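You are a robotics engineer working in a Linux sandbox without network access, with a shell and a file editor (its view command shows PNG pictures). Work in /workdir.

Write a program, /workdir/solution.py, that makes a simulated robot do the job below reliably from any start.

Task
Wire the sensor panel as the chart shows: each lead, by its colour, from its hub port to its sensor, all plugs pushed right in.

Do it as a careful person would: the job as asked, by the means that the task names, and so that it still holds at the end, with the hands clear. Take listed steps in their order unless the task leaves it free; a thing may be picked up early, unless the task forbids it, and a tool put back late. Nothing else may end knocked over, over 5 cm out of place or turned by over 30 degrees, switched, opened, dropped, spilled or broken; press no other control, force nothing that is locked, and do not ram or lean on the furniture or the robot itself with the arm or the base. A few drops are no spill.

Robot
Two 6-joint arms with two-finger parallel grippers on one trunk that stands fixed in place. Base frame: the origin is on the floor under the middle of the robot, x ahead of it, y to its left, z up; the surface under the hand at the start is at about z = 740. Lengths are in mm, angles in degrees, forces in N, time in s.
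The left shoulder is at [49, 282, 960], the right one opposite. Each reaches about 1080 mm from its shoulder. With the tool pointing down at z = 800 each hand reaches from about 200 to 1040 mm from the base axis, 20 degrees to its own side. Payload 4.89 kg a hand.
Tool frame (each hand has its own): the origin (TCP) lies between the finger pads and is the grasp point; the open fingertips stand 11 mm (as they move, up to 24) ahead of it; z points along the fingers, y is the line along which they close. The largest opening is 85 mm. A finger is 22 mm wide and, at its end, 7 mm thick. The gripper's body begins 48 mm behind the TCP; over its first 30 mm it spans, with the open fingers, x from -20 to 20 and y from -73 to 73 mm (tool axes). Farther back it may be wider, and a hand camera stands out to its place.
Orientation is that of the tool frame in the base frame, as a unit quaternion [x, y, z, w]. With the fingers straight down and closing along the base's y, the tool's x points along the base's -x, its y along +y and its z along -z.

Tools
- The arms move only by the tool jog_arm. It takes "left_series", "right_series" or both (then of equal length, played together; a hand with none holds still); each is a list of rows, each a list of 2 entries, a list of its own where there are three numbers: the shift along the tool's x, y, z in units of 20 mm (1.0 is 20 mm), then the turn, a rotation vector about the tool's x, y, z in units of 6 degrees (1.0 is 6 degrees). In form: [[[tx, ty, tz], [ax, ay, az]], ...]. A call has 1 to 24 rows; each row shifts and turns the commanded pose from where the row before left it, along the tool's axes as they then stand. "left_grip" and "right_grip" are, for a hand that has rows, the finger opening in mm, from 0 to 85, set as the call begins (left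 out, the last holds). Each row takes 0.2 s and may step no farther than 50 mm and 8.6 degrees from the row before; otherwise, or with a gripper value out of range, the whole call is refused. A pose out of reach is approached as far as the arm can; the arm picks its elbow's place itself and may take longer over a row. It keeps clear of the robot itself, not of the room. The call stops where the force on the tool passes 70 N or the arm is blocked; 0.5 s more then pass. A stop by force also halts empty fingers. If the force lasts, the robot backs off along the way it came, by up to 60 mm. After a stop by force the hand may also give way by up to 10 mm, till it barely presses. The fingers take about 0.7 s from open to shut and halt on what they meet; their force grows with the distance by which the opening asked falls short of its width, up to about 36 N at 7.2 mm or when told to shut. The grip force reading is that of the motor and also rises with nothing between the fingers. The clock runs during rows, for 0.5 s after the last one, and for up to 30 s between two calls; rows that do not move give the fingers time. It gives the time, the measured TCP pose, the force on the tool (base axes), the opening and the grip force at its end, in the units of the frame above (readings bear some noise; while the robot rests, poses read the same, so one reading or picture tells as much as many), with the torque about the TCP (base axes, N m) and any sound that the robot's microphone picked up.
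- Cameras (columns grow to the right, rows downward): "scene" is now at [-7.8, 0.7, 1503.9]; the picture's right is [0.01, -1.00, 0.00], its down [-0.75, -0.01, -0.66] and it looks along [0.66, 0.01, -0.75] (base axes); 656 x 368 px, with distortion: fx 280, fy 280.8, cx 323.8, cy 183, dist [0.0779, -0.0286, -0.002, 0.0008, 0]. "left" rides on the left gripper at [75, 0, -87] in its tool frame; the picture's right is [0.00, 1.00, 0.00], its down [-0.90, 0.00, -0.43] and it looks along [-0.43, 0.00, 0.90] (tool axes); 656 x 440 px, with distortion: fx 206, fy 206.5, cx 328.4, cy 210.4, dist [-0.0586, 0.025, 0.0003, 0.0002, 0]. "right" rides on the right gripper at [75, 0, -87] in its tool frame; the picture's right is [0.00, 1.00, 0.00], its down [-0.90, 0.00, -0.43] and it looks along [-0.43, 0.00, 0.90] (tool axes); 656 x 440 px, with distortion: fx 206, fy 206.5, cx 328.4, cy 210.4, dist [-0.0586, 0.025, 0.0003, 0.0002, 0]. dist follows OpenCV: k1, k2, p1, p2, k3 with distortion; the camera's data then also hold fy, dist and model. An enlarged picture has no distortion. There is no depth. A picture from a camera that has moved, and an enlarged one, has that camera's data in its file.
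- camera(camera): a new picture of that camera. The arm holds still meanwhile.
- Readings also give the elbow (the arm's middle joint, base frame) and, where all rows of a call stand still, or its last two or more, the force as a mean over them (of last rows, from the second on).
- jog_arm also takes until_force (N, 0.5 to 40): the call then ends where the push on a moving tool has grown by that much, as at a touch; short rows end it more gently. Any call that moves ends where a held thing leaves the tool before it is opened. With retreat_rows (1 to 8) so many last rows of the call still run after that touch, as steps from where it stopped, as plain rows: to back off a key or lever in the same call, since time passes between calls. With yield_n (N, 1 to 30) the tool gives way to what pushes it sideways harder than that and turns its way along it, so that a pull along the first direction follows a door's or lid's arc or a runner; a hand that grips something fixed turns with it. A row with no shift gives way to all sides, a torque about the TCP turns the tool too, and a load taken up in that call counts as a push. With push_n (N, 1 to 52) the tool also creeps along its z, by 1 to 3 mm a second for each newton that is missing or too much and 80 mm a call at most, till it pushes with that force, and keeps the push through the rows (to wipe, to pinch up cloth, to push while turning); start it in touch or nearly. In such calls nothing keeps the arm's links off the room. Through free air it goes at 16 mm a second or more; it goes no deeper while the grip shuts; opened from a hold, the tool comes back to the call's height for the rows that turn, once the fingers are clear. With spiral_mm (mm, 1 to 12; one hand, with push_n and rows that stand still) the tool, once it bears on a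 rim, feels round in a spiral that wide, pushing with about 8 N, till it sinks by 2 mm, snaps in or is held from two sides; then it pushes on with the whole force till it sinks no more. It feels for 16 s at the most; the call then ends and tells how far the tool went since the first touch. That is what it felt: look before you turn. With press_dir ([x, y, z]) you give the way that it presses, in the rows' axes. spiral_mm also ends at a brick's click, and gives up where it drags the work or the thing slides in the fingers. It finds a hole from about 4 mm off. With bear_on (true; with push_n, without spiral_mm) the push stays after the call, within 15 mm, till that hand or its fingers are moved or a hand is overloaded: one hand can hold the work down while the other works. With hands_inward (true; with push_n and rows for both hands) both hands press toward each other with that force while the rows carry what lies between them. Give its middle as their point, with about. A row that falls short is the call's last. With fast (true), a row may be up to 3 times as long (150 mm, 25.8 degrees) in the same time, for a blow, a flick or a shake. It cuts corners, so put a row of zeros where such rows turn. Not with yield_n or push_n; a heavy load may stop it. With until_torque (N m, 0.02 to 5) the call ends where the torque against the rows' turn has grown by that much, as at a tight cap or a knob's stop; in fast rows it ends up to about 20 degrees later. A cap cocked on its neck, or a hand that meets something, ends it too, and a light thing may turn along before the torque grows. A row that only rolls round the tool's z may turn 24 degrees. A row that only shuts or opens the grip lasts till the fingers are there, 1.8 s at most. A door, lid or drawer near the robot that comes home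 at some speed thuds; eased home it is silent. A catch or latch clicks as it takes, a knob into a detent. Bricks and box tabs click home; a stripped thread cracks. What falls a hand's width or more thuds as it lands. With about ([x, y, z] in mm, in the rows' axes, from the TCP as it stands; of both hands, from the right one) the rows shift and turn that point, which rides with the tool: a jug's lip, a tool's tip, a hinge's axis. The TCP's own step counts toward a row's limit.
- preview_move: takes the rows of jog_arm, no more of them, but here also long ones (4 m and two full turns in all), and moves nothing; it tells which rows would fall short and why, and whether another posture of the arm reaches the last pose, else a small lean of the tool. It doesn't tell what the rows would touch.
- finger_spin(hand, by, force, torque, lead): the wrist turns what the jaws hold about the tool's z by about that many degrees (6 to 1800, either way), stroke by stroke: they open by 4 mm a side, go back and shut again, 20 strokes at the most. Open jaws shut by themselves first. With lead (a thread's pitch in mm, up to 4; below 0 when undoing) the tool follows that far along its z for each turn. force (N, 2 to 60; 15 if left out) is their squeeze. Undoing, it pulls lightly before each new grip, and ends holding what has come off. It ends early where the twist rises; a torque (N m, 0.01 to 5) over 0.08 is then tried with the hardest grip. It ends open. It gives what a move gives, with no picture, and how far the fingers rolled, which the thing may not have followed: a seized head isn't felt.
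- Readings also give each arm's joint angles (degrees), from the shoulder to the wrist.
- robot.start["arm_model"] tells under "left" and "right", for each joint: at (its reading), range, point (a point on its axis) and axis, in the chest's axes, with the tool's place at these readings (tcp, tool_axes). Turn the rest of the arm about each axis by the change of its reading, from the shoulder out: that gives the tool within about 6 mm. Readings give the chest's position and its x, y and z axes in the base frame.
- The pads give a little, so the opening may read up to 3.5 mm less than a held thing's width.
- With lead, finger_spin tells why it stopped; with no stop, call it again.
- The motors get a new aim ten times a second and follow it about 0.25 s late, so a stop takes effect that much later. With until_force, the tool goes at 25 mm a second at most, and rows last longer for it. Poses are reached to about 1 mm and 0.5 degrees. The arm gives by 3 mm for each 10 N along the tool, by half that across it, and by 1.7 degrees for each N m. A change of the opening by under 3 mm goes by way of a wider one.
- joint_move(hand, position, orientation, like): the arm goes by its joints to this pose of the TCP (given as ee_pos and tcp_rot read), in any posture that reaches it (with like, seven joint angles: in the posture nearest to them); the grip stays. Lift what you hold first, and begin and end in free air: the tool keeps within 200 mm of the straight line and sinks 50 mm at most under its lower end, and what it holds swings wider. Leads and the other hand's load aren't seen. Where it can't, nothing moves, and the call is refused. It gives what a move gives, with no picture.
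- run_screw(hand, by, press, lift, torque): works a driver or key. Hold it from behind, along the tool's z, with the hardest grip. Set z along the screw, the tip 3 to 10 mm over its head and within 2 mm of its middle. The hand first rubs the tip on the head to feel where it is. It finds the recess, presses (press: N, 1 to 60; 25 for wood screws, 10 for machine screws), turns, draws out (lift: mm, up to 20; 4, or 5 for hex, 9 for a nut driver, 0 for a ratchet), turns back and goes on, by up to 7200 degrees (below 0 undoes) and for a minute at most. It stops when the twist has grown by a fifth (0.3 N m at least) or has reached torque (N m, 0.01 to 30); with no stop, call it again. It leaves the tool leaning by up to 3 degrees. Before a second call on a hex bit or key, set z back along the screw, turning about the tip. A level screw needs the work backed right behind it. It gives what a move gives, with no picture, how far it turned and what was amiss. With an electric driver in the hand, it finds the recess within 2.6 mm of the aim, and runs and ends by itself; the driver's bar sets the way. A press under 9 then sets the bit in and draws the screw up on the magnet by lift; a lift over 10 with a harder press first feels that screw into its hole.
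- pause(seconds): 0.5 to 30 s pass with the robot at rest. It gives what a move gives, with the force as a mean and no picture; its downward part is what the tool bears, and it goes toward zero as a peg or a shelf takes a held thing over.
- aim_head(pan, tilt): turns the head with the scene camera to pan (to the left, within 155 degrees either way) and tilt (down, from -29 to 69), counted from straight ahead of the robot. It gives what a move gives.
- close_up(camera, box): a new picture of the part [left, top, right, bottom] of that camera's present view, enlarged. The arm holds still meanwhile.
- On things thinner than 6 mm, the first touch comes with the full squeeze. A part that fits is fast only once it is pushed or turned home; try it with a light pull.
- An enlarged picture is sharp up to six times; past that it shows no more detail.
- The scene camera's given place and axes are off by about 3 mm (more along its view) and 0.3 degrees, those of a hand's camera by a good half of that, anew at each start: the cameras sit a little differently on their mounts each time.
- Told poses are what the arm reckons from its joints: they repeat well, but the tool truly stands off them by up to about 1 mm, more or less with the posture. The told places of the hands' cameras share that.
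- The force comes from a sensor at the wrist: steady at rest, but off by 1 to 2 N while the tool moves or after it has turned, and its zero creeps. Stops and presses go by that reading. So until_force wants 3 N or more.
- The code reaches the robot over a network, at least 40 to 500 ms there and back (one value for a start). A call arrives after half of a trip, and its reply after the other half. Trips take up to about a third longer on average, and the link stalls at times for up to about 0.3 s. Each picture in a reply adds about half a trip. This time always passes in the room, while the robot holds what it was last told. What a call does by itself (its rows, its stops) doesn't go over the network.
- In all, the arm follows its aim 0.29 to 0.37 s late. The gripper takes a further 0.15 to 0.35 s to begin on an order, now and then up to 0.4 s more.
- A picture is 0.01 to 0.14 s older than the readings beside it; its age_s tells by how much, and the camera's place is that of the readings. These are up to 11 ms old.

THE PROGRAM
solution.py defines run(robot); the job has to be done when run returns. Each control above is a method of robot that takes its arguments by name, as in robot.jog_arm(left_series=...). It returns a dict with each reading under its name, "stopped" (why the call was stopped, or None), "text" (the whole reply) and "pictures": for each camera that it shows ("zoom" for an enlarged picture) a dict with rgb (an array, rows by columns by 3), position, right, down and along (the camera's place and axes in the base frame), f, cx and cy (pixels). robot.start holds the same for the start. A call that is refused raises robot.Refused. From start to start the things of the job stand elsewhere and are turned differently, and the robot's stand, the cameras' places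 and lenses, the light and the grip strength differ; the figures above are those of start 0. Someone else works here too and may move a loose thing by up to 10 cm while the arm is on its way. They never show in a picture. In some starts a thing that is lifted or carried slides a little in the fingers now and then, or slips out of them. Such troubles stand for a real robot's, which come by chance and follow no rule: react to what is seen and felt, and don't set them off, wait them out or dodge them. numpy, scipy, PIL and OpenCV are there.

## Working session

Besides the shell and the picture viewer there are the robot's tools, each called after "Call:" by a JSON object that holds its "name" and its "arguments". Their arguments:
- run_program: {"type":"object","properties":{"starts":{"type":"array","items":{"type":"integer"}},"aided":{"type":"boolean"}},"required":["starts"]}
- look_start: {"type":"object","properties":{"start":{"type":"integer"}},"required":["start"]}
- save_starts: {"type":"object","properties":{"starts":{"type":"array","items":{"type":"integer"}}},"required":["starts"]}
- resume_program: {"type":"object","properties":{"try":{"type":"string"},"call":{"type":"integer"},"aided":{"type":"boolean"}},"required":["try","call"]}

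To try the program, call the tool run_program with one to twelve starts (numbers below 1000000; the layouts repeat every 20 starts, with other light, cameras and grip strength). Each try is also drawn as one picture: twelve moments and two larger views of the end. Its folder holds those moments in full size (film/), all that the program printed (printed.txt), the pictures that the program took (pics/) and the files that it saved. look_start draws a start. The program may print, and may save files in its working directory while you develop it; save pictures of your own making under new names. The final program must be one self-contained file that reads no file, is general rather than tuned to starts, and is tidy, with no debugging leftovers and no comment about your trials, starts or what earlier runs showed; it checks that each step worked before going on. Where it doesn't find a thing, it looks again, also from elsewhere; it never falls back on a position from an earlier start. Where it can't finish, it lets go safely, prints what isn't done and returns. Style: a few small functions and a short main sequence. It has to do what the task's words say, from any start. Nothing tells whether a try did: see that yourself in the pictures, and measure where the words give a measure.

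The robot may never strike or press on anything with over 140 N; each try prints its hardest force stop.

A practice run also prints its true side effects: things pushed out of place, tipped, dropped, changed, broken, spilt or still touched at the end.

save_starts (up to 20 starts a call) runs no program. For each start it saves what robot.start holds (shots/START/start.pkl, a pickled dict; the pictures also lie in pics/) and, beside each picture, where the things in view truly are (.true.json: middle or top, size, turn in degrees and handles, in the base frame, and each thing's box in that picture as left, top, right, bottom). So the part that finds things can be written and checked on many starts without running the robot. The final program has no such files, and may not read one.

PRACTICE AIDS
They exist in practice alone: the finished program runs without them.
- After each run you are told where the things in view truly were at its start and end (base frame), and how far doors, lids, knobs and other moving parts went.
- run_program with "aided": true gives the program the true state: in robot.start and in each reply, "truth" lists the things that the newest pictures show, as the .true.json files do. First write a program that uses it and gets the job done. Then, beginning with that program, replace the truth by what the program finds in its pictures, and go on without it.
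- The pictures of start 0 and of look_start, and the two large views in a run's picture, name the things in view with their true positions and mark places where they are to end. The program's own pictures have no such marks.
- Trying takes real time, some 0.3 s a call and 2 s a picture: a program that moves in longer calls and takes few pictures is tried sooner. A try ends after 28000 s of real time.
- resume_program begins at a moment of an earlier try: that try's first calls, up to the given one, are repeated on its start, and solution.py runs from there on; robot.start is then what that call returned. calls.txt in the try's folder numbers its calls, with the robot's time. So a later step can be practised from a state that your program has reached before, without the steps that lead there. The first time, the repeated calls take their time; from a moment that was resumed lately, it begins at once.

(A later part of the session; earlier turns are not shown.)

```bash
cd /workdir && cat src/e_job.py; cat dev/hooks.py; cat dev/build.sh dev/v.sh dev/lg.sh
```

```text
# ---------------------------------------------------------------- the job

# A plug is held at this angle to the fingers, so that its cable passes by the gripper's body.
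LEAN = 42.0
DEEP_GRASP = Pose(np.array([0.0, 0.0, 19.0]), turn(0, LEAN, 0))
TABLE_GRASP = Pose(np.array([-5.5, 0.0, 23.7]), turn(0, LEAN, 0))      # the fingertips just clear the table
HIGH_GRASP = nudged(TABLE_GRASP, [-2.6, 0, 0, 0, 0, 0])                 # they clear a cable on it
IN_SIGHT = np.array([-75.0, 0.0, 130.0])   # a place in the tool frame that the hand's camera sees well
TWIST = 10.0                               # between a lead's two plugs when it hangs

PLUGGING_AZIMUTH = {"left": 170, "right": 240}
APART = np.array([-80.0, 110.0, 0.0])      # from the right hand's plug to the left hand's, while both carry
FARTHEST_WRIST = 930.0
WRIST_ROOM = 440.0                         # how far right of the panel the wall lets the wrist go


def holding(point, azimuth, lean=LEAN, grasp=DEEP_GRASP):
    """The tool's pose that puts the middle of a held plug at that point."""
    axes = attitude(azimuth, lean)
    return Pose(point - axes @ grasp.p, axes)


def raised(pose, height):
    return Pose(pose.p + height * UP, pose.R)


def pitch_of(axes):
    """The angle about y from z to the z of these axes."""
    return np.degrees(np.arctan2(axes[0, 2], axes[2, 2]))


def between_fingers(tool, plug):
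    """A plug's pose in the tool frame once the fingers have centred it."""
    seen = compose(inverse(tool), plug)
    return Pose(seen.p * [1, 0, 1], turn(0, pitch_of(seen.R), 0))


def plugging_hand(jack):
    return "left" if jack < 7 else "right"


class Job:
    def __init__(self, robot):
        self.rig = Rig(robot)
        self.middle = np.array([660.0, 20.0, NOMINAL_TABLE])     # of the panel, on the table
        self.panel = {}       # its pose as each arm reckons it
        self.chart = {}
        self.held = {}        # for each hand that holds a plug, the plug's pose in the tool frame
        self.filled = set()   # the jacks that have their plugs
        self.tried = []       # where plugs have been reached for

    # ---- looking round

    def park(self, *hands):
        self.rig.move(**{hand: Pose(np.array([480, self.middle[1] + 370 * SIDE[hand], 1100]), attitude(180))
                         for hand in hands})

    def survey(self):
        """Finds the panel, has each hand measure it, and reads the chart."""
        rig, middle = self.rig, self.middle + JACK_HEIGHT * UP
        self.park(*SIDE)
        rough = search_panel(rig.look("scene", block(middle, [200, 320, 0])), middle, 330)[1]
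        for hand, side in SIDE.items():
            views = []
            for y, z, azimuth, lean in ((110, 130, -50, 0), (-70, 150, 50, 0), (0, 130, 0, -20), (0, 90, 0, 25)):
                rig.move(**{hand: Pose(placed(rough, [0, y * side, z]), attitude(180 + azimuth * side, lean))})
                views.append(rig.look(hand, placed(rough, JACKS * 1.15)))
            self.panel[hand], rig.mount_error[hand] = fit_panel(views, rough)
            self.middle = self.panel[hand].p - JACK_HEIGHT * UP
            rig.move(**{hand: Pose(rig.pose(hand).p + 150 * UP, attitude(180))})
            self.park(hand)
        rig.look("scene", placed(self.panel["left"], block([0, 0, 20], [60, 160, 25])))
        self.chart = decode_chart(rig.look("scene", placed(rough, block([290, 0, 120], [150, 290, 160]))))

    def candidates(self, camera, colour, middle):
        """The plugs of that colour that a camera sees lying round middle, each after the cost of picking it up."""
        found = []
        seen = lying_plugs(self.rig.look(camera, block(middle, [250, 210, 0])), colour, middle, 280)
        for rough in [plug for plug in seen if not self.on_panel(plug.p)][:4]:
            view = self.rig.look(camera, block(rough.p, [40, 40, 10]))
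            fits = [fit_plug(view, colour, nudged(rough, [0, 0, 0, flip, 0, 0]), [0.1, 2, 4, 8, 1, 0.1]) for flip in (0, 180)]
            plug, match = max(fits, key=lambda fit: fit[1])
            note("cand", plug.p, round(azimuth_of(plug.R[:, 2])), [round(float(f[1]), 2) for f in fits], round(clutter(view, plug, 8, 20), 2))
            if match > LEAST_MATCH:
                found.append((self.pick_cost(view, plug) - 15 * match, plug))
        return found

    def on_panel(self, point):
        return (np.abs(placed(inverse(self.panel["left"]), point)[:2]) < [130, 180]).all()

    def pick_cost(self, view, plug):
        wrist = placed(plug, [0, 0, -220])
        awkward = wrist[0] > FARTHEST_WRIST or wrist[1] < self.middle[1] - WRIST_ROOM
        tries = sum(np.linalg.norm(plug.p - place) < 25 for place in self.tried)
        return plug.R[0, 2] + 20 * clutter(view, plug, 8, 20) + 4 * tries + 20 * awkward

    def find(self, colour):
        """The plug of that colour that is best to pick up. If the head sees none, the hands look."""
        sides = {hand: self.middle + [20, 340 * side, PLUG_WIDTH / 2] for hand, side in SIDE.items()}
        found = [entry for middle in sides.values() for entry in self.candidates("scene", colour, middle)]
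        for hand, middle in sides.items():
            if not found:
                self.rig.move(**{hand: Pose(middle + [-20, -20 * SIDE[hand], 260], attitude(180))})
                found = self.candidates(hand, colour, middle)
                self.park(hand)
        if not found:
            raise Trouble("its plugs are not to be seen")
        return min(found, key=lambda entry: entry[0])[1]

    def sight(self, hand, colour, guess, leeway, least=LEAST_MATCH):
        """A view of a plug from the hand's camera, and the plug's pose in it."""
        view = self.rig.look(hand, placed(guess, block(0, np.add([8, 12, 30], 2.2 * np.array(leeway[:3])))))
        plug, match = fit_plug(view, colour, guess, leeway)
        if match < least:
            raise Trouble("the plug is not where it was")
        return view, plug

    def locate(self, hand, colour, plug, leeway, azimuth, leans):
        """Measures a plug's pose from two directions. Gives the second view too."""
        views, plugs = [], []
        for lean in leans:
            axes = attitude(azimuth, lean)
            self.rig.move(**{hand: Pose(plug.p - axes @ IN_SIGHT, axes)})
            self.rig.grip(hand, 85)
            view, plug = self.sight(hand, colour, plug, leeway)
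            views, plugs = views + [view], plugs + [plug]
        plug = crossing(views, plugs)
        return view, crossing(views, [fit_plug(view, colour, plug, [3, 3, 3, 3, 6, 1])[0] for view in views])

    # ---- taking hold

    def take(self, hand, colour, plug, axes, grasp, opening):
        """Closes in on a plug from along the x of these axes, looking on the way, and grips it."""
        rig = self.rig
        axes = axes @ turn(0, np.clip(pitch_of(axes.T @ plug.R), -10, 10), 0)
        for distance in (35, 0, 0, 0):
            aim = Pose(plug.p + distance * axes[:, 0], axes)
            rig.move(step=15, within=0.6, gently=not distance, **{hand: compose(aim, inverse(grasp))})
            rig.grip(hand, opening)
            plug = self.sight(hand, colour, plug, [0.5, 3, 2, 3, 0.5, 0.5])[1]
            if np.linalg.norm(plug.p - aim.p) < 2.5:
                break
        self.held[hand] = between_fingers(rig.pose(hand), plug)
        rig.grip(hand, 0)
        note("width", rig.width(hand), rig.reading[hand + "_grip_force"])
        if not self.grips_plug(hand):
            raise Trouble("the fingers missed the plug")

    def grips_plug(self, hand):
        return hand in self.held and abs(self.rig.width(hand) - PLUG_WIDTH) < 3

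    def check_hold(self, hand, colour):
        """Measures anew how the plug sits in the fingers."""
        tool = self.rig.pose(hand)
        plug = self.sight(hand, colour, compose(tool, self.held[hand]), [1, 0.5, 3, 1, 3, 1], least=0)[1]
        self.held[hand] = between_fingers(tool, plug)
        if not self.grips_plug(hand):
            raise Trouble("the plug has slipped")

    def pick(self, colour):
        """Lifts the lead off the table by one plug."""
        rig, plug = self.rig, self.find(colour)
        hand = "left" if plug.p[1] > self.middle[1] else "right"
        self.tried.append(plug.p)
        above = np.array([min(plug.p[0], 800), plug.p[1], self.middle[2] + 220])
        rig.move(**{hand: Pose(above, attitude(180))})
        swing = rig.wrist_turn(hand, azimuth_of(plug.R[:, 2]))
        rig.move(**{hand: Pose(above, attitude(180 + swing / 2))})
        view, plug = self.locate(hand, colour, plug, [2, 10, 10, 10, 8, 1], 180 + swing, (-20, LEAN - 90))
        azimuth = 180 + swing + np.clip(wrapped(azimuth_of(plug.R[:, 2]) - 180 - swing), -8, 8)
        cable_beside = clutter(view, plug, 7.5, 19, -9, 2) > 0.02
        note("located", plug.p, plug.R[:, 2], "clutter", round(clutter(view, plug, 7.5, 19, -9, 2), 2))
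        self.take(hand, colour, plug, lying(plug.p, azimuth).R, HIGH_GRASP if cable_beside else TABLE_GRASP, 22)
        rig.move(step=15, **{hand: raised(rig.pose(hand), 40)})
        rig.move(step=25, **{hand: holding(plug.p - 130 * heading(azimuth) + 290 * UP, 180 + swing / 2, -15)})

    def site(self, hand):
        """Where the free plug is to hang from this hand: over the table, on the hand's own side."""
        return self.middle + [-30, 300 * SIDE[hand], 64]

    def take_other_end(self, colour):
        """The empty hand takes the plug that hangs from the other."""
        rig, (holder,) = self.rig, self.held
        taker, site = OTHER[holder], self.site(holder)
        lower = 180 + 45 * SIDE[holder]
        # A plug that hangs askew is turned so that the closing fingers will set it straight.
        for upper in (lower - 90 * SIDE[holder] + TWIST, lower - 180 * SIDE[holder] + TWIST):
            rig.move(step=25, **{holder: holding(site + 63 * heading(upper) + 221 * UP, upper, -15, self.held[holder])})
            self.check_hold(holder, colour)
            rig.move(**{taker: holding(site + 150 * heading(lower) + 190 * UP, lower, 30)})
            rig.call("pause", seconds=4)
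            plug = self.locate(taker, colour, Pose(site, attitude(lower)), [25, 25, 15, 18, 18, 1], lower, (20, 48))[1]
            note("located", plug.p, plug.R[:, 2], "pitch", round(pitch_of(attitude(lower).T @ plug.R)))
            if abs(pitch_of(attitude(lower).T @ plug.R)) < 16:
                break
        self.take(taker, colour, plug, attitude(lower), DEEP_GRASP, 36)
        middle = self.middle + [-30, 230 * SIDE[holder], 220]
        rig.move(step=25, left=holding(middle + APART / 2, 145, 30), right=holding(middle - APART / 2, 230, 20))

    # ---- plugging in

    def jack(self, index):
        return placed(self.panel[plugging_hand(index)], JACKS[index])

    def over(self, hand, point, height):
        """The tool's pose that holds its plug upright, with the tip that far over a point."""
        upright = Pose(point + (PIN_TIP[2] + height) * UP, attitude(PLUGGING_AZIMUTH[hand]))
        return compose(upright, inverse(self.held[hand]))

    def carry(self, sensor):
        """Both hands bring the lead over the sensor."""
        for right, left in ((170, 190), (45, 130)):
            self.rig.move(step=25, right=self.over("right", self.jack(sensor), right),
                          left=holding(self.jack(sensor) + APART + left * UP, 150))

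    def plug_in(self, colour, index):
        rig, hand, jack = self.rig, plugging_hand(index), self.jack(index)
        rig.move(step=25, **{hand: self.over(hand, jack, 45)})
        for _ in range(3):
            rig.move(step=15, **{hand: self.over(hand, jack, 18)})
            self.check_hold(hand, colour)
            seen, clarity = spot_jack(rig.look(hand, block(jack + 8 * UP, 18)), jack, index < 7, 4)
            note("jack", seen - jack, round(clarity, 2))
            hole = seen if clarity > 0.8 else jack
            rig.move(step=10, within=0.5, **{hand: self.over(hand, hole, 2.5)})
            rig.heard = ""
            rig.jog({hand: rig.pose(hand)}, still=1, push_n=18, spiral_mm=5, press_dir=self.held[hand].R[:, 2].tolist())
            tip = placed(compose(rig.pose(hand), self.held[hand]), PIN_TIP) - hole
            note("tip", tip, rig.force(hand), rig.heard)
            if "snap" in rig.heard and tip[2] < -10:
                self.filled.add(index)
                return self.let_go(hand)
        raise Trouble("the plug does not go in")

    def let_go(self, hand):
        """Opens the fingers, draws them back, and takes the hand out of the way."""
        rig = self.rig
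        rig.grip(hand, 20)
        self.held.pop(hand, None)
        rig.jog({hand: nudged(rig.pose(hand), [0, 0, -60, 0, 0, 0])}, step=15)
        self.withdraw(hand)

    def withdraw(self, hand):
        rig, tool = self.rig, self.rig.pose(hand)
        if tool.p[2] < self.middle[2] + 240:
            rig.jog({hand: raised(tool, self.middle[2] + 250 - tool.p[2])})
        joint = rig.reading[hand + "_joint angles"][-1]
        if abs(joint) > 120:
            rig.jog({hand: nudged(rig.pose(hand), [0, 0, 0, 0, 0, SIDE[hand] * joint / 2])})
        self.park(hand)

    def unplug(self, index):
        rig, hand = self.rig, plugging_hand(index)
        seated = holding(self.jack(index) + 14 * UP, PLUGGING_AZIMUTH[hand])
        rig.move(**{hand: raised(nudged(seated, [0, 0, -60, 0, 0, 0]), 170)})
        rig.grip(hand, 24)
        for back in (60, 0):
            rig.move(step=15, within=1, **{hand: nudged(seated, [0, 0, -back, 0, 0, 0])})
        self.held[hand] = DEEP_GRASP
        rig.grip(hand, 0)
        self.filled.remove(index)
        rig.jog({hand: raised(seated, 30)}, step=5)

    # ---- when something goes wrong

    def lift_clear(self, hand):
        """Raises the lead off the panel by the one plug that is held."""
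        tool = self.rig.pose(hand)
        self.rig.move(step=25, **{hand: raised(tool, self.middle[2] + 260 - tool.p[2])})
        over = np.array([*tool.p[:2], self.middle[2] + 400])
        self.rig.move(step=25, **{hand: Pose(over, attitude(180 - 45 * SIDE[hand], 10))})
        self.rig.move(step=25, **{hand: Pose(self.site(hand) + 300 * UP, attitude(180 - 45 * SIDE[hand]))})

    def lay_down(self, hand):
        """Lays the lead back on the table, stretched out."""
        site = self.site(hand) * [1, 1, 0] + self.middle[2] * UP
        for x, height, lean in ((90, 300, -15), (40, 190, -30), (-70, 70, -48), (-90, 14, -48)):
            self.rig.move(step=20, **{hand: holding(site + [x, 0, height], 180, lean, TABLE_GRASP)})
        self.let_go(hand)

    def recover(self, colour, start_over):
        """Leaves the lead either on the table or hanging from one hand."""
        self.rig.call("pause", seconds=2)
        lost = [hand for hand in SIDE if not self.grips_plug(hand)]
        plugged = [index for index in self.chart[colour] if index in self.filled]
        for hand in lost or ["left"]:
            self.let_go(hand)
        if plugged:
            for hand in list(self.held):
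                self.let_go(hand)
            self.unplug(plugged[0])
        for hand in list(self.held):
            self.lift_clear(hand)
            if start_over:
                self.lay_down(hand)

    def wire(self, colour):
        port, sensor = self.chart[colour]
        for attempt in range(8):
            try:
                if attempt:
                    self.recover(colour, start_over=attempt % 3 == 0)
                if not self.held:
                    self.pick(colour)
                self.take_other_end(colour)
                self.carry(sensor)
                self.plug_in(colour, sensor)
                self.plug_in(colour, port)
                return
            except Trouble as trouble:
                print(f"{colour} lead: {trouble}")
                note("TROUBLE", trouble)
        raise Trouble(f"the {colour} lead is not wired")


def run(robot):
    job = Job(robot)
    job.survey()
    for colour in sorted(job.chart, key=lambda colour: job.chart[colour][1]):
        job.wire(colour)
        job.rig.look("scene", placed(job.panel["left"], block([0, 0, 20], [60, 160, 25])))
    print("done")


# ================================================================ development hooks
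import pickle, traceback, time
np.set_printoptions(precision=1, suppress=True, linewidth=200)
STATE = {"n": 0, "rig": None, "fit": 0}
LOG = open("log.txt", "w")
def note(*a):
    print(f"[{STATE['rig'].reading['clock']:.0f}s c{STATE.get('calls')} p{STATE['n']}]" if STATE["rig"] else "", *a, file=LOG, flush=True)
_call, _look, _fit = Rig.call, Rig.look, fit_plug
def call(self, control, **a):
    STATE["rig"] = self
    r = _call(self, control, **a)
    STATE["calls"] = STATE.get("calls", 0) + 1
    extra = [l for l in r["text"].split("\n") if l and not l.startswith(("left_", "right_", "clock", "chest", "head", "left joints", "right joints", "picture"))]
    if control in ("jog_arm", "pause") and (extra or r["stopped"]): note("  ", " | ".join(extra).replace("; the commanded pose is now the measured one", ""))
    return r
def truth_plugs(r, colour):
    T = r.get("truth") or []
    T = T["things"] if isinstance(T, dict) else T
    return [t for t in T if t["name"] == colour + " sensor plug"]
def look(self, camera, points):
    v = _look(self, camera, points)
    STATE["n"] += 1
    v.name = f"v{STATE['n']:03d}_{camera}"
    v.truth = {"truth": self.reading.get("truth")}
    v.tool = tuple(self.pose(camera)) if camera in SIDE else None
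    cv2.imwrite(v.name + ".png", v.rgb[..., ::-1])
    pickle.dump(dict(pose=tuple(v.pose), focal=v.focal, middle=v.middle, truth=v.truth, tool=v.tool), open(v.name + ".pkl", "wb"))
    return v
def fit_plug(v, colour, guess, leeway):
    plug, q = _fit(v, colour, guess, leeway)
    if v.tool is None or getattr(v, "done", 0): return plug, q
    v.done = 1
    views = [v]
    im = v.rgb.copy()
    for part in PLUG_PARTS:
        h = cv2.convexHull(v.project(placed(plug, part)).astype(np.float32))
        cv2.polylines(im, [(h * 16).astype(np.int32)], True, (0, 255, 255), 1, cv2.LINE_AA, 4)
    cv2.imwrite("f" + v.name[1:] + ".jpg", im[..., ::-1])
    pickle.dump(dict(views=[w.name for w in views], colour=colour, guess=tuple(guess), leeway=leeway, plug=tuple(plug)), open("f" + v.name[1:] + ".pkl", "wb"))
    T = truth_plugs(v.truth, colour)
    c = placed(plug, [0, 0, 2.5])
    tr = ""
    if T:
        t = min(T, key=lambda t: np.linalg.norm(t["centre"] - c))
        tr = f"err {c - t['centre']} true tilt {t.get('tilt')} yaw {t.get('yaw', 0) % 90}"
    loc = compose(inverse(Pose(*v.tool)), plug) if v.tool else plug
    note("fit", v.name, colour, f"q{q:.2f}", "at", plug.p, "moved", compose(inverse(guess), plug).p, f"tilt {np.degrees(np.arccos(-plug.R[2, 2])):.1f} yaw {azimuth_of(plug.R[:, 1]) % 90:.0f}", "tool", loc.p, f"phi {np.degrees(np.arctan2(loc.R[0, 2], loc.R[2, 2])):.1f}", tr)
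    return plug, q
Rig.call, Rig.look = call, look
def traced(name):
    f = getattr(Job, name)
    def g(self, *a, **k):
        note(">", name, *[x for x in a if isinstance(x, (str, int))])
        return f(self, *a, **k)
    setattr(Job, name, g)
for _n in [n for n in vars(Job) if n[0] != "_" and callable(getattr(Job, n)) and n not in ("over", "jack", "site", "pick_cost", "grips_plug", "park", "take", "check_hold", "withdraw", "sight", "locate", "candidates", "on_panel")]: traced(_n)
_run = run
def run(robot):
    try:
        _run(robot)
    except Exception:
        note(traceback.format_exc())
        print("EXC", traceback.format_exc().split("\n")[-2])
    note("end", round(time.process_time()), "s cpu")
#!/bin/bash
# usage: build.sh [final]
cd /workdir
if [ "$1" = final ]; then cat src/[a-y]_*.py > solution.py; else cat src/[a-y]_*.py dev/hooks.py $@ > solution.py; fi
python3 -m py_compile solution.py && wc -l solution.py
#!/bin/bash
# v.sh S [from-line [count]] : compact log of the latest run of a start
f=$(/workdir/dev/lg.sh $1)/log.txt
grep -v '^  File\|^    \|> let_go\|> carry\|> find\|> pick\|> take_o\|it sank and bears\|> plug_in\|^$' $f | sed 's/  */ /g; s/\[ /[/g; s/ \]/]/g' | cut -c1-210 | tail -n +${2:-1} | head -n ${3:-1000}
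#!/bin/bash
# latest run folder for a start
ls -d /workdir/runs/*_start$1 | tail -n 1
```

```bash
cd /workdir; ls runs; ls dev
```

```text
002_start1
003_start0
004_start0
005_start0
006_start0
007_start0
008_start0
009_start0
009_start1
009_start2
009_start3
009_start4
009_start5
009_start6
009_start7
009_start8
009_start9
010_start20
010_start21
010_start22
010_start23
010_start24
010_start25
010_start26
010_start27
011_start0
012_start0
013_start0
014_start0
015_start0
016_start0
017_start26
018_start1
018_start26
019_start1
019_start2
019_start3
019_start8
all.py
build.sh
cal.py
col.py
e1.py
e2.py
e3.py
e4.py
e5.py
f1.py
f2.py
f3.py
f4.py
f5.py
geo.py
hooks.py
kin.py
lg.sh
lib0.py
lib1.py
m0.png
m1.png
mont.py
pan.pkl
panel.py
src_v1
t.png
t1.py
t2.py
t3.py
t4.py
t5.py
t6.py
tile.py
tmp
v.sh
x_hand.py
```

View /workdir/start0/pics/000_scene.png

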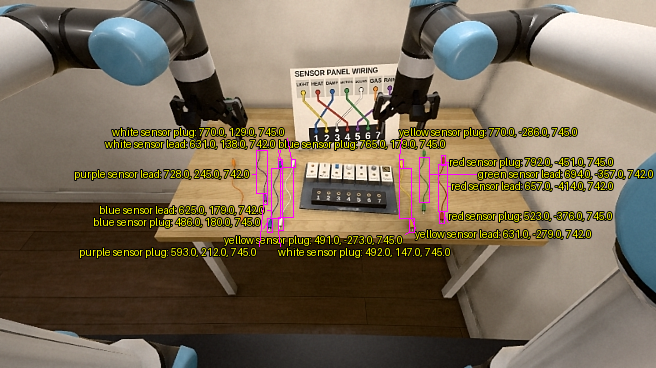

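```bash
cd /workdir && ls runs/019_start2 | grep -v '^[vf][0-9]' ; ls runs/019_start2/film; dev/v.sh 2 1 45; cat dev/all.py; cat dev/kin.py | head -60
```

```text
calls.txt
film
film.png
log.txt
pics
printed.txt
solution.py
00_0s.png
01_29s.png
02_51s.png
03_89s.png
04_134s.png
05_188s.png
06_235s.png
07_324s.png
08_449s.png
09_589s.png
10_656s.png
11_743s.png
[0s c3 p0] > survey
[37s c27 p11] > wire yellow
[37s c30 p14] cand [846.9 -163.2 744.9] 3 [0.72, 0.62] 0.0
[37s c31 p15] cand [572.3 -175.7 744.9] 183 [0.75, 0.65] 0.0
[37s c32 p16] cand [720.5 -160.3 744.9] 212 [0.17, 0.22] 0.0
[46s c36 p17] fit v017_right yellow q0.81 at [570.6 -174.4 744.4] moved [-0.5 1.4 1.6] tilt 91.0 yaw 3 tool [-74.2 1.5 131.7] phi 71.0 err [-0.9 -0.5 -0.6] true tilt 90 yaw 3.0
[48s c38 p18] fit v018_right yellow q0.79 at [570.2 -174.1 743.9] moved [-0.4 0.3 0.3] tilt 88.0 yaw 2 tool [-74.3 -0.2 129.7] phi 39.9 err [-1.3 -0.2 -1.2] true tilt 90 yaw 3.0
[48s c38 p18] located [570.4 -174.2 744.7] [-1. -0. -0.] clutter 0.0
[55s c43 p19] fit v019_right yellow q0.80 at [571. -173.9 744.6] moved [-0.1 0.3 -0.6] tilt 88.9 yaw 2 tool [-31.9 -0.1 46.9] phi 42.2 err [-0.5 0. -0.5] true tilt 90 yaw 3.0
[58s c45 p20] fit v020_right yellow q0.80 at [571.1 -174. 744.5] moved [-0.1 -0.1 -0.1] tilt 88.9 yaw 2 tool [-5.7 -0.3 24.] phi 42.2 err [-0.4 -0.1 -0.6] true tilt 90 yaw 3.0
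[60s c46 p20] width 10.8 43.0
[66s c50 p21] fit v021_right yellow q0.68 at [617.4 -308. 1023.4] moved [0.1 0.3 0.9] tilt 57.3 yaw 55 tool [-5.1 0.3 24.6] phi 42.3 err [-0.8 -0.8 -1.9] true tilt 58 yaw 55.0
[76s c54 p22] fit v022_left yellow q0.78 at [652.5 -265.7 798.6] moved [-6. -8. 4.8] tilt 4.9 yaw 45 tool [-79.4 -9. 136.6] phi 24.1 err [1.3 -1.6 -2.9] true tilt 4 yaw 45.0
[79s c56 p23] fit v023_left yellow q0.78 at [655. -267.1 799.8] moved [-2.6 0.7 -1.4] tilt 6.8 yaw 45 tool [-77.9 0.1 131.5] phi 54.4 err [3.7 -2.9 -1.7] true tilt 4 yaw 45.0
[79s c56 p23] located [651. -263.5 800.4] [-0.1 0. -1.] pitch 3
[87s c61 p24] fit v024_left yellow q0.82 at [651.1 -263.5 800.4] moved [0. 0.1 -0.] tilt 4.3 yaw 45 tool [-26.7 0.1 42.9] phi 42.0 err [-0.1 0.5 -1.1] true tilt 4 yaw 45.0
[89s c63 p25] fit v025_left yellow q0.83 at [651.2 -263.4 800.7] moved [-0. 0.2 -0.3] tilt 4.2 yaw 45 tool [-0.1 0.4 18.6] phi 42.2 err [0. 0.6 -0.8] true tilt 4 yaw 45.0
[91s c64 p25] width 10.8 43.3
[104s c70 p26] fit v026_right yellow q0.67 at [732.8 178.5 815.] moved [0.2 -0.1 -0.2] tilt 0.8 yaw 60 tool [-5. -0.1 24.3] phi 41.9 err [-0.2 -0.4 -1.5] true tilt 1 yaw 60.0
[104s c71 p27] jack [-0.4 0. 0.] 1.08
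[112s c75 p27] tip [1.3 1.6 -14.8] [-1.1 4.3 2.8] heard: snap
[123s c82 p28] fit v028_left yellow q0.66 at [636.4 114.6 814.8] moved [-0. 0.7 0.6] tilt 1.2 yaw 80 tool [0.3 0.7 19.1] phi 41.3 err [-0.6 0.6 -1.7] true tilt 0 yaw 80.0
[123s c83 p29] jack [0.4 -0.1 0.] 1.63
[132s c87 p29] tip [-0.1 -0.7 -14.5] [0.6 -0.6 2.1] heard: snap
[140s c92 p30] > wire red
[140s c95 p33] cand [899.4 -312.7 744.9] 348 [0.71, 0.62] 0.0
[140s c96 p34] cand [630.4 -256.8 744.9] 167 [0.73, 0.62] 0.11
[149s c101 p35] fit v035_right red q0.77 at [629. -254.7 744.4] moved [-0.5 1.7 1.8] tilt 90.0 yaw 78 tool [-73.7 3.6 131.] phi 69.9 err [-0.4 -0.2 -0.6] true tilt 90 yaw 78.0
[152s c103 p36] fit v036_right red q0.79 at [628.7 -254.8 744.2] moved [-0.3 -0.1 0.3] tilt 88.3 yaw 77 tool [-74.8 -0.7 130.3] phi 40.2 err [-0.7 -0.3 -0.9] true tilt 90 yaw 78.0
[152s c103 p36] located [628.8 -254.7 745.] [-1. 0.2 -0.] clutter 0.13
[159s c108 p37] fit v037_right red q0.79 at [629.3 -254.7 745.] moved [0. 0.1 -0.6] tilt 88.2 yaw 78 tool [-33.9 0.4 48.] phi 42.0 err [-0.1 -0.2 -0.] true tilt 90 yaw 78.0
[161s c110 p38] fit v038_right red q0.79 at [629.3 -254.6 745.1] moved [0. 0.2 0.1] tilt 88.2 yaw 77 tool [-7.4 0.1 25.8] phi 42.1 err [-0.1 -0. -0.] true tilt 90 yaw 78.0
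[163s c111 p38] width 10.8 42.7
[170s c115 p39] fit v039_right red q0.72 at [617.2 -308.1 1023.3] moved [0.2 0.7 0.9] tilt 58.0 yaw 54 tool [-6.7 0.7 26.3] phi 43.2 err [-1.1 -0.8 -2.] true tilt 62 yaw 55.0
[182s c120 p40] fit v040_left red q0.78 at [649.8 -260.2 799.] moved [-0.2 -6.1 4.5] tilt 5.2 yaw 45 tool [-73.5 -6. 134.6] phi 24.7 err [-0.4 -0.1 -0.5] true tilt 5 yaw 46.0
[185s c122 p41] fit v041_left red q0.78 at [652.8 -262.9 798.4] moved [-4.1 0.3 0.2] tilt 7.7 yaw 45 tool [-78. 0.2 133.6] phi 54.9 err [2.5 -2.8 -1.1] true tilt 5 yaw 46.0
[185s c122 p41] located [649.8 -260. 799.] [-0.1 0. -1.] pitch 5
[190s c125 p42] fit v042_left red q0.81 at [650. -259.7 799.2] moved [0.1 0.4 -0.2] tilt 6.0 yaw 45 tool [-26. 0.5 42.1] phi 42.2 err [-0.3 0.4 -0.3] true tilt 5 yaw 46.0
[194s c129 p43] fit v043_left red q0.83 at [649.9 -259.7 799.] moved [-0. -0.1 0.2] tilt 6.0 yaw 45 tool [-0. -0. 19.3] phi 42.2 err [-0.3 0.3 -0.5] true tilt 5 yaw 46.0
[197s c130 p43] width 11.1 42.6
[207s c136 p44] fit v044_right red q0.72 at [732. 134.1 815.7] moved [0.2 -0.1 0.3] tilt 0.7 yaw 60 tool [-6.3 -0.1 26.4] phi 44.2 err [-0. 0.1 -1.8] true tilt 4 yaw 60.0
[207s c137 p45] jack [-0.2 -0.2 0.] 1.16
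[215s c141 p45] tip [1.4 2. -15.] [0.1 4.1 3.9] heard: snap
[227s c148 p46] fit v046_left red q0.69 at [637. 46.2 813.9] moved [-0.1 0.7 1.1] tilt 1.9 yaw 80 tool [0.7 0.7 20.2] phi 40.4 err [-0.9 0.2 -1.6] true tilt 2 yaw 80.0
[227s c149 p47] jack [0.2 0. 0.] 1.61
import sys,glob,pickle,time,json; sys.path.insert(0,'/workdir/dev')
for _f in sorted(glob.glob('/workdir/src/[a-y]_*.py')): exec(compile(open(_f).read(),_f,'exec'))
L=lambda f:pickle.load(open(f,'rb'))
np.set_printoptions(precision=2,suppress=True,linewidth=200)
def draw(view,plug,rgb=None,col=(0,255,255)):
    im=(view.rgb if rgb is None else rgb).copy()
    for part in PLUG_PARTS:
        h=cv2.convexHull(view.project(placed(plug,part)).astype(np.float32))
        cv2.polylines(im,[(h*16).astype(np.int32)],True,col,1,cv2.LINE_AA,4)
    return im
def tiles(ims,cols,w,out='/workdir/dev/t.png'):
    ims=[cv2.resize(i,(w,int(i.shape[0]*w/i.shape[1])),interpolation=cv2.INTER_AREA) for i in ims]
    H=max(i.shape[0] for i in ims); ims=[np.pad(i,((0,H-i.shape[0]),(0,0),(0,0))) for i in ims]
    ims+= [ims[0]*0]*(-len(ims)%cols)
    cv2.imwrite(out,np.vstack([np.hstack(ims[i:i+cols]) for i in range(0,len(ims),cols)])[...,::-1])
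def LV(path):
    d=L(path+'.pkl');v=View.__new__(View);v.rgb=np.ascontiguousarray(cv2.imread(path+'.png')[...,::-1])
    v.pose=Pose(*d['pose']);v.focal=d['focal'];v.middle=d['middle'];v.radial=(0,0);v.truth=d['truth'];v.tool=Pose(*d['tool']) if d['tool'] else None;v.name=path.split('/')[-1]
    return v
exec(open('/workdir/dev/all.py').read())
AM=L('/workdir/shots/0/start.pkl')['arm_model']
def fk(hand,q):
    m=AM[hand];T=Pose(np.array([0,0,960.]),np.eye(3));pts=[];axes=[]
    for i in range(7):
        p=np.array(m['point'][i]);a=np.array(m['axis'][i])
        pts.append(placed(T,p));axes.append(T.R@a)
        R=turn(*(a*(q[i]-m['at'][i])));T=compose(T,Pose(p-R@p,R))
    return compose(T,Pose(np.array(m['tcp']),np.array(m['tool_axes']).T)),np.array(pts),np.array(axes)
def ik(hand,goal,q0=None):
    q0=np.array(AM[hand]['at'] if q0 is None else q0,float);rg=np.array(AM[hand]['range']);rg[2]=[-1,1]
    def f(q):
        T=fk(hand,q)[0];return np.r_[T.p-goal.p,3*Rotation.from_matrix(T.R.T@goal.R).as_rotvec(degrees=True)]
    r=least_squares(f,np.clip(q0,rg[:,0]+.01,rg[:,1]-.01),bounds=rg.T);return r.x,np.linalg.norm(r.fun)
def miny(hand,q):
    T,p,a=fk(hand,q);return min(p[3,1]-60,p[4,1]-45,p[5,1]-55,p[6,1]-45)
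WALL={0:104,1:79,2:84,3:76,4:77,5:90,6:79,7:94,8:117,9:76,10:107,11:103,12:91,13:106,14:102,15:75,16:94,17:104,18:73,19:75}
WALL={k:-300-v*1000/270-12 for k,v in WALL.items()}
```

View /workdir/runs/019_start2/film.png

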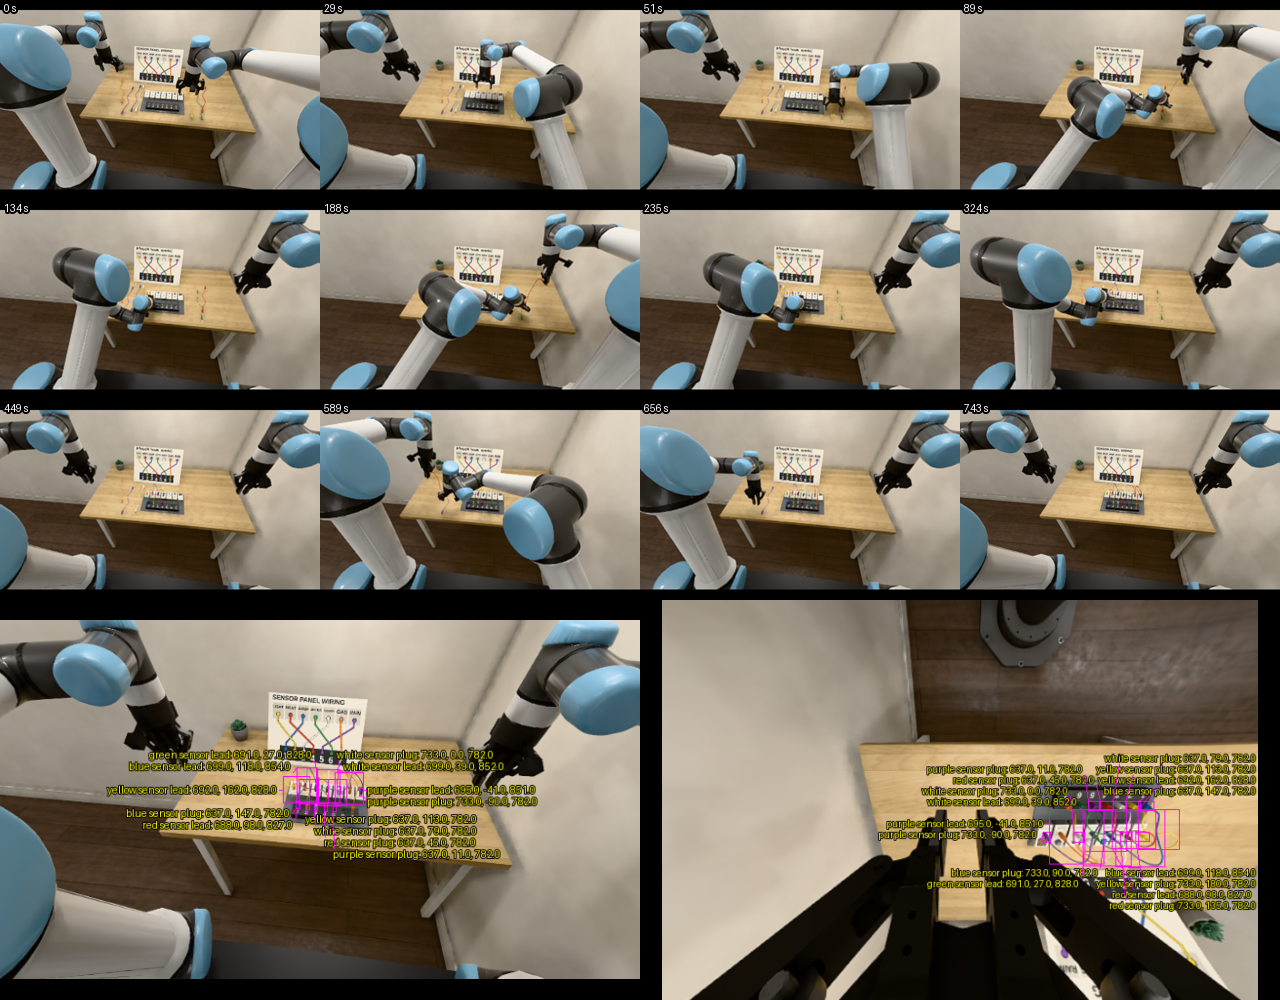

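```bash
cd /workdir && ls shots | head -30; ls shots/10 shots/10/pics; cat runs/019_start2/printed.txt; ls runs/019_start2 | grep scene | grep png | tr '\n' ' '
```

```text
0
1
10
11
12
13
14
15
16
17
18
19
2
3
4
5
6
7
8
9
shots/10:
pics
start.pkl

shots/10/pics:
000_left.json
000_left.png
000_left.true.json
000_right.json
000_right.png
000_right.true.json
000_scene.json
000_scene.png
000_scene.true.json
done
v001_scene.png v010_scene.png v011_scene.png v012_scene.png v013_scene.png v014_scene.png v015_scene.png v016_scene.png v030_scene.png v031_scene.png v032_scene.png v033_scene.png v034_scene.png v048_scene.png v049_scene.png v050_scene.png v051_scene.png v052_scene.png v066_scene.png v067_scene.png v068_scene.png v069_scene.png v070_scene.png v084_scene.png v085_scene.png v086_scene.png v087_scene.png v088_scene.png v089_scene.png v090_scene.png v091_scene.png v092_scene.png v093_scene.png v107_scene.png v108_scene.png v109_scene.png v110_scene.png v111_scene.png v125_scene.png v126_scene.png v127_scene.png v128_scene.png v129_scene.png v143_scene.png 
```

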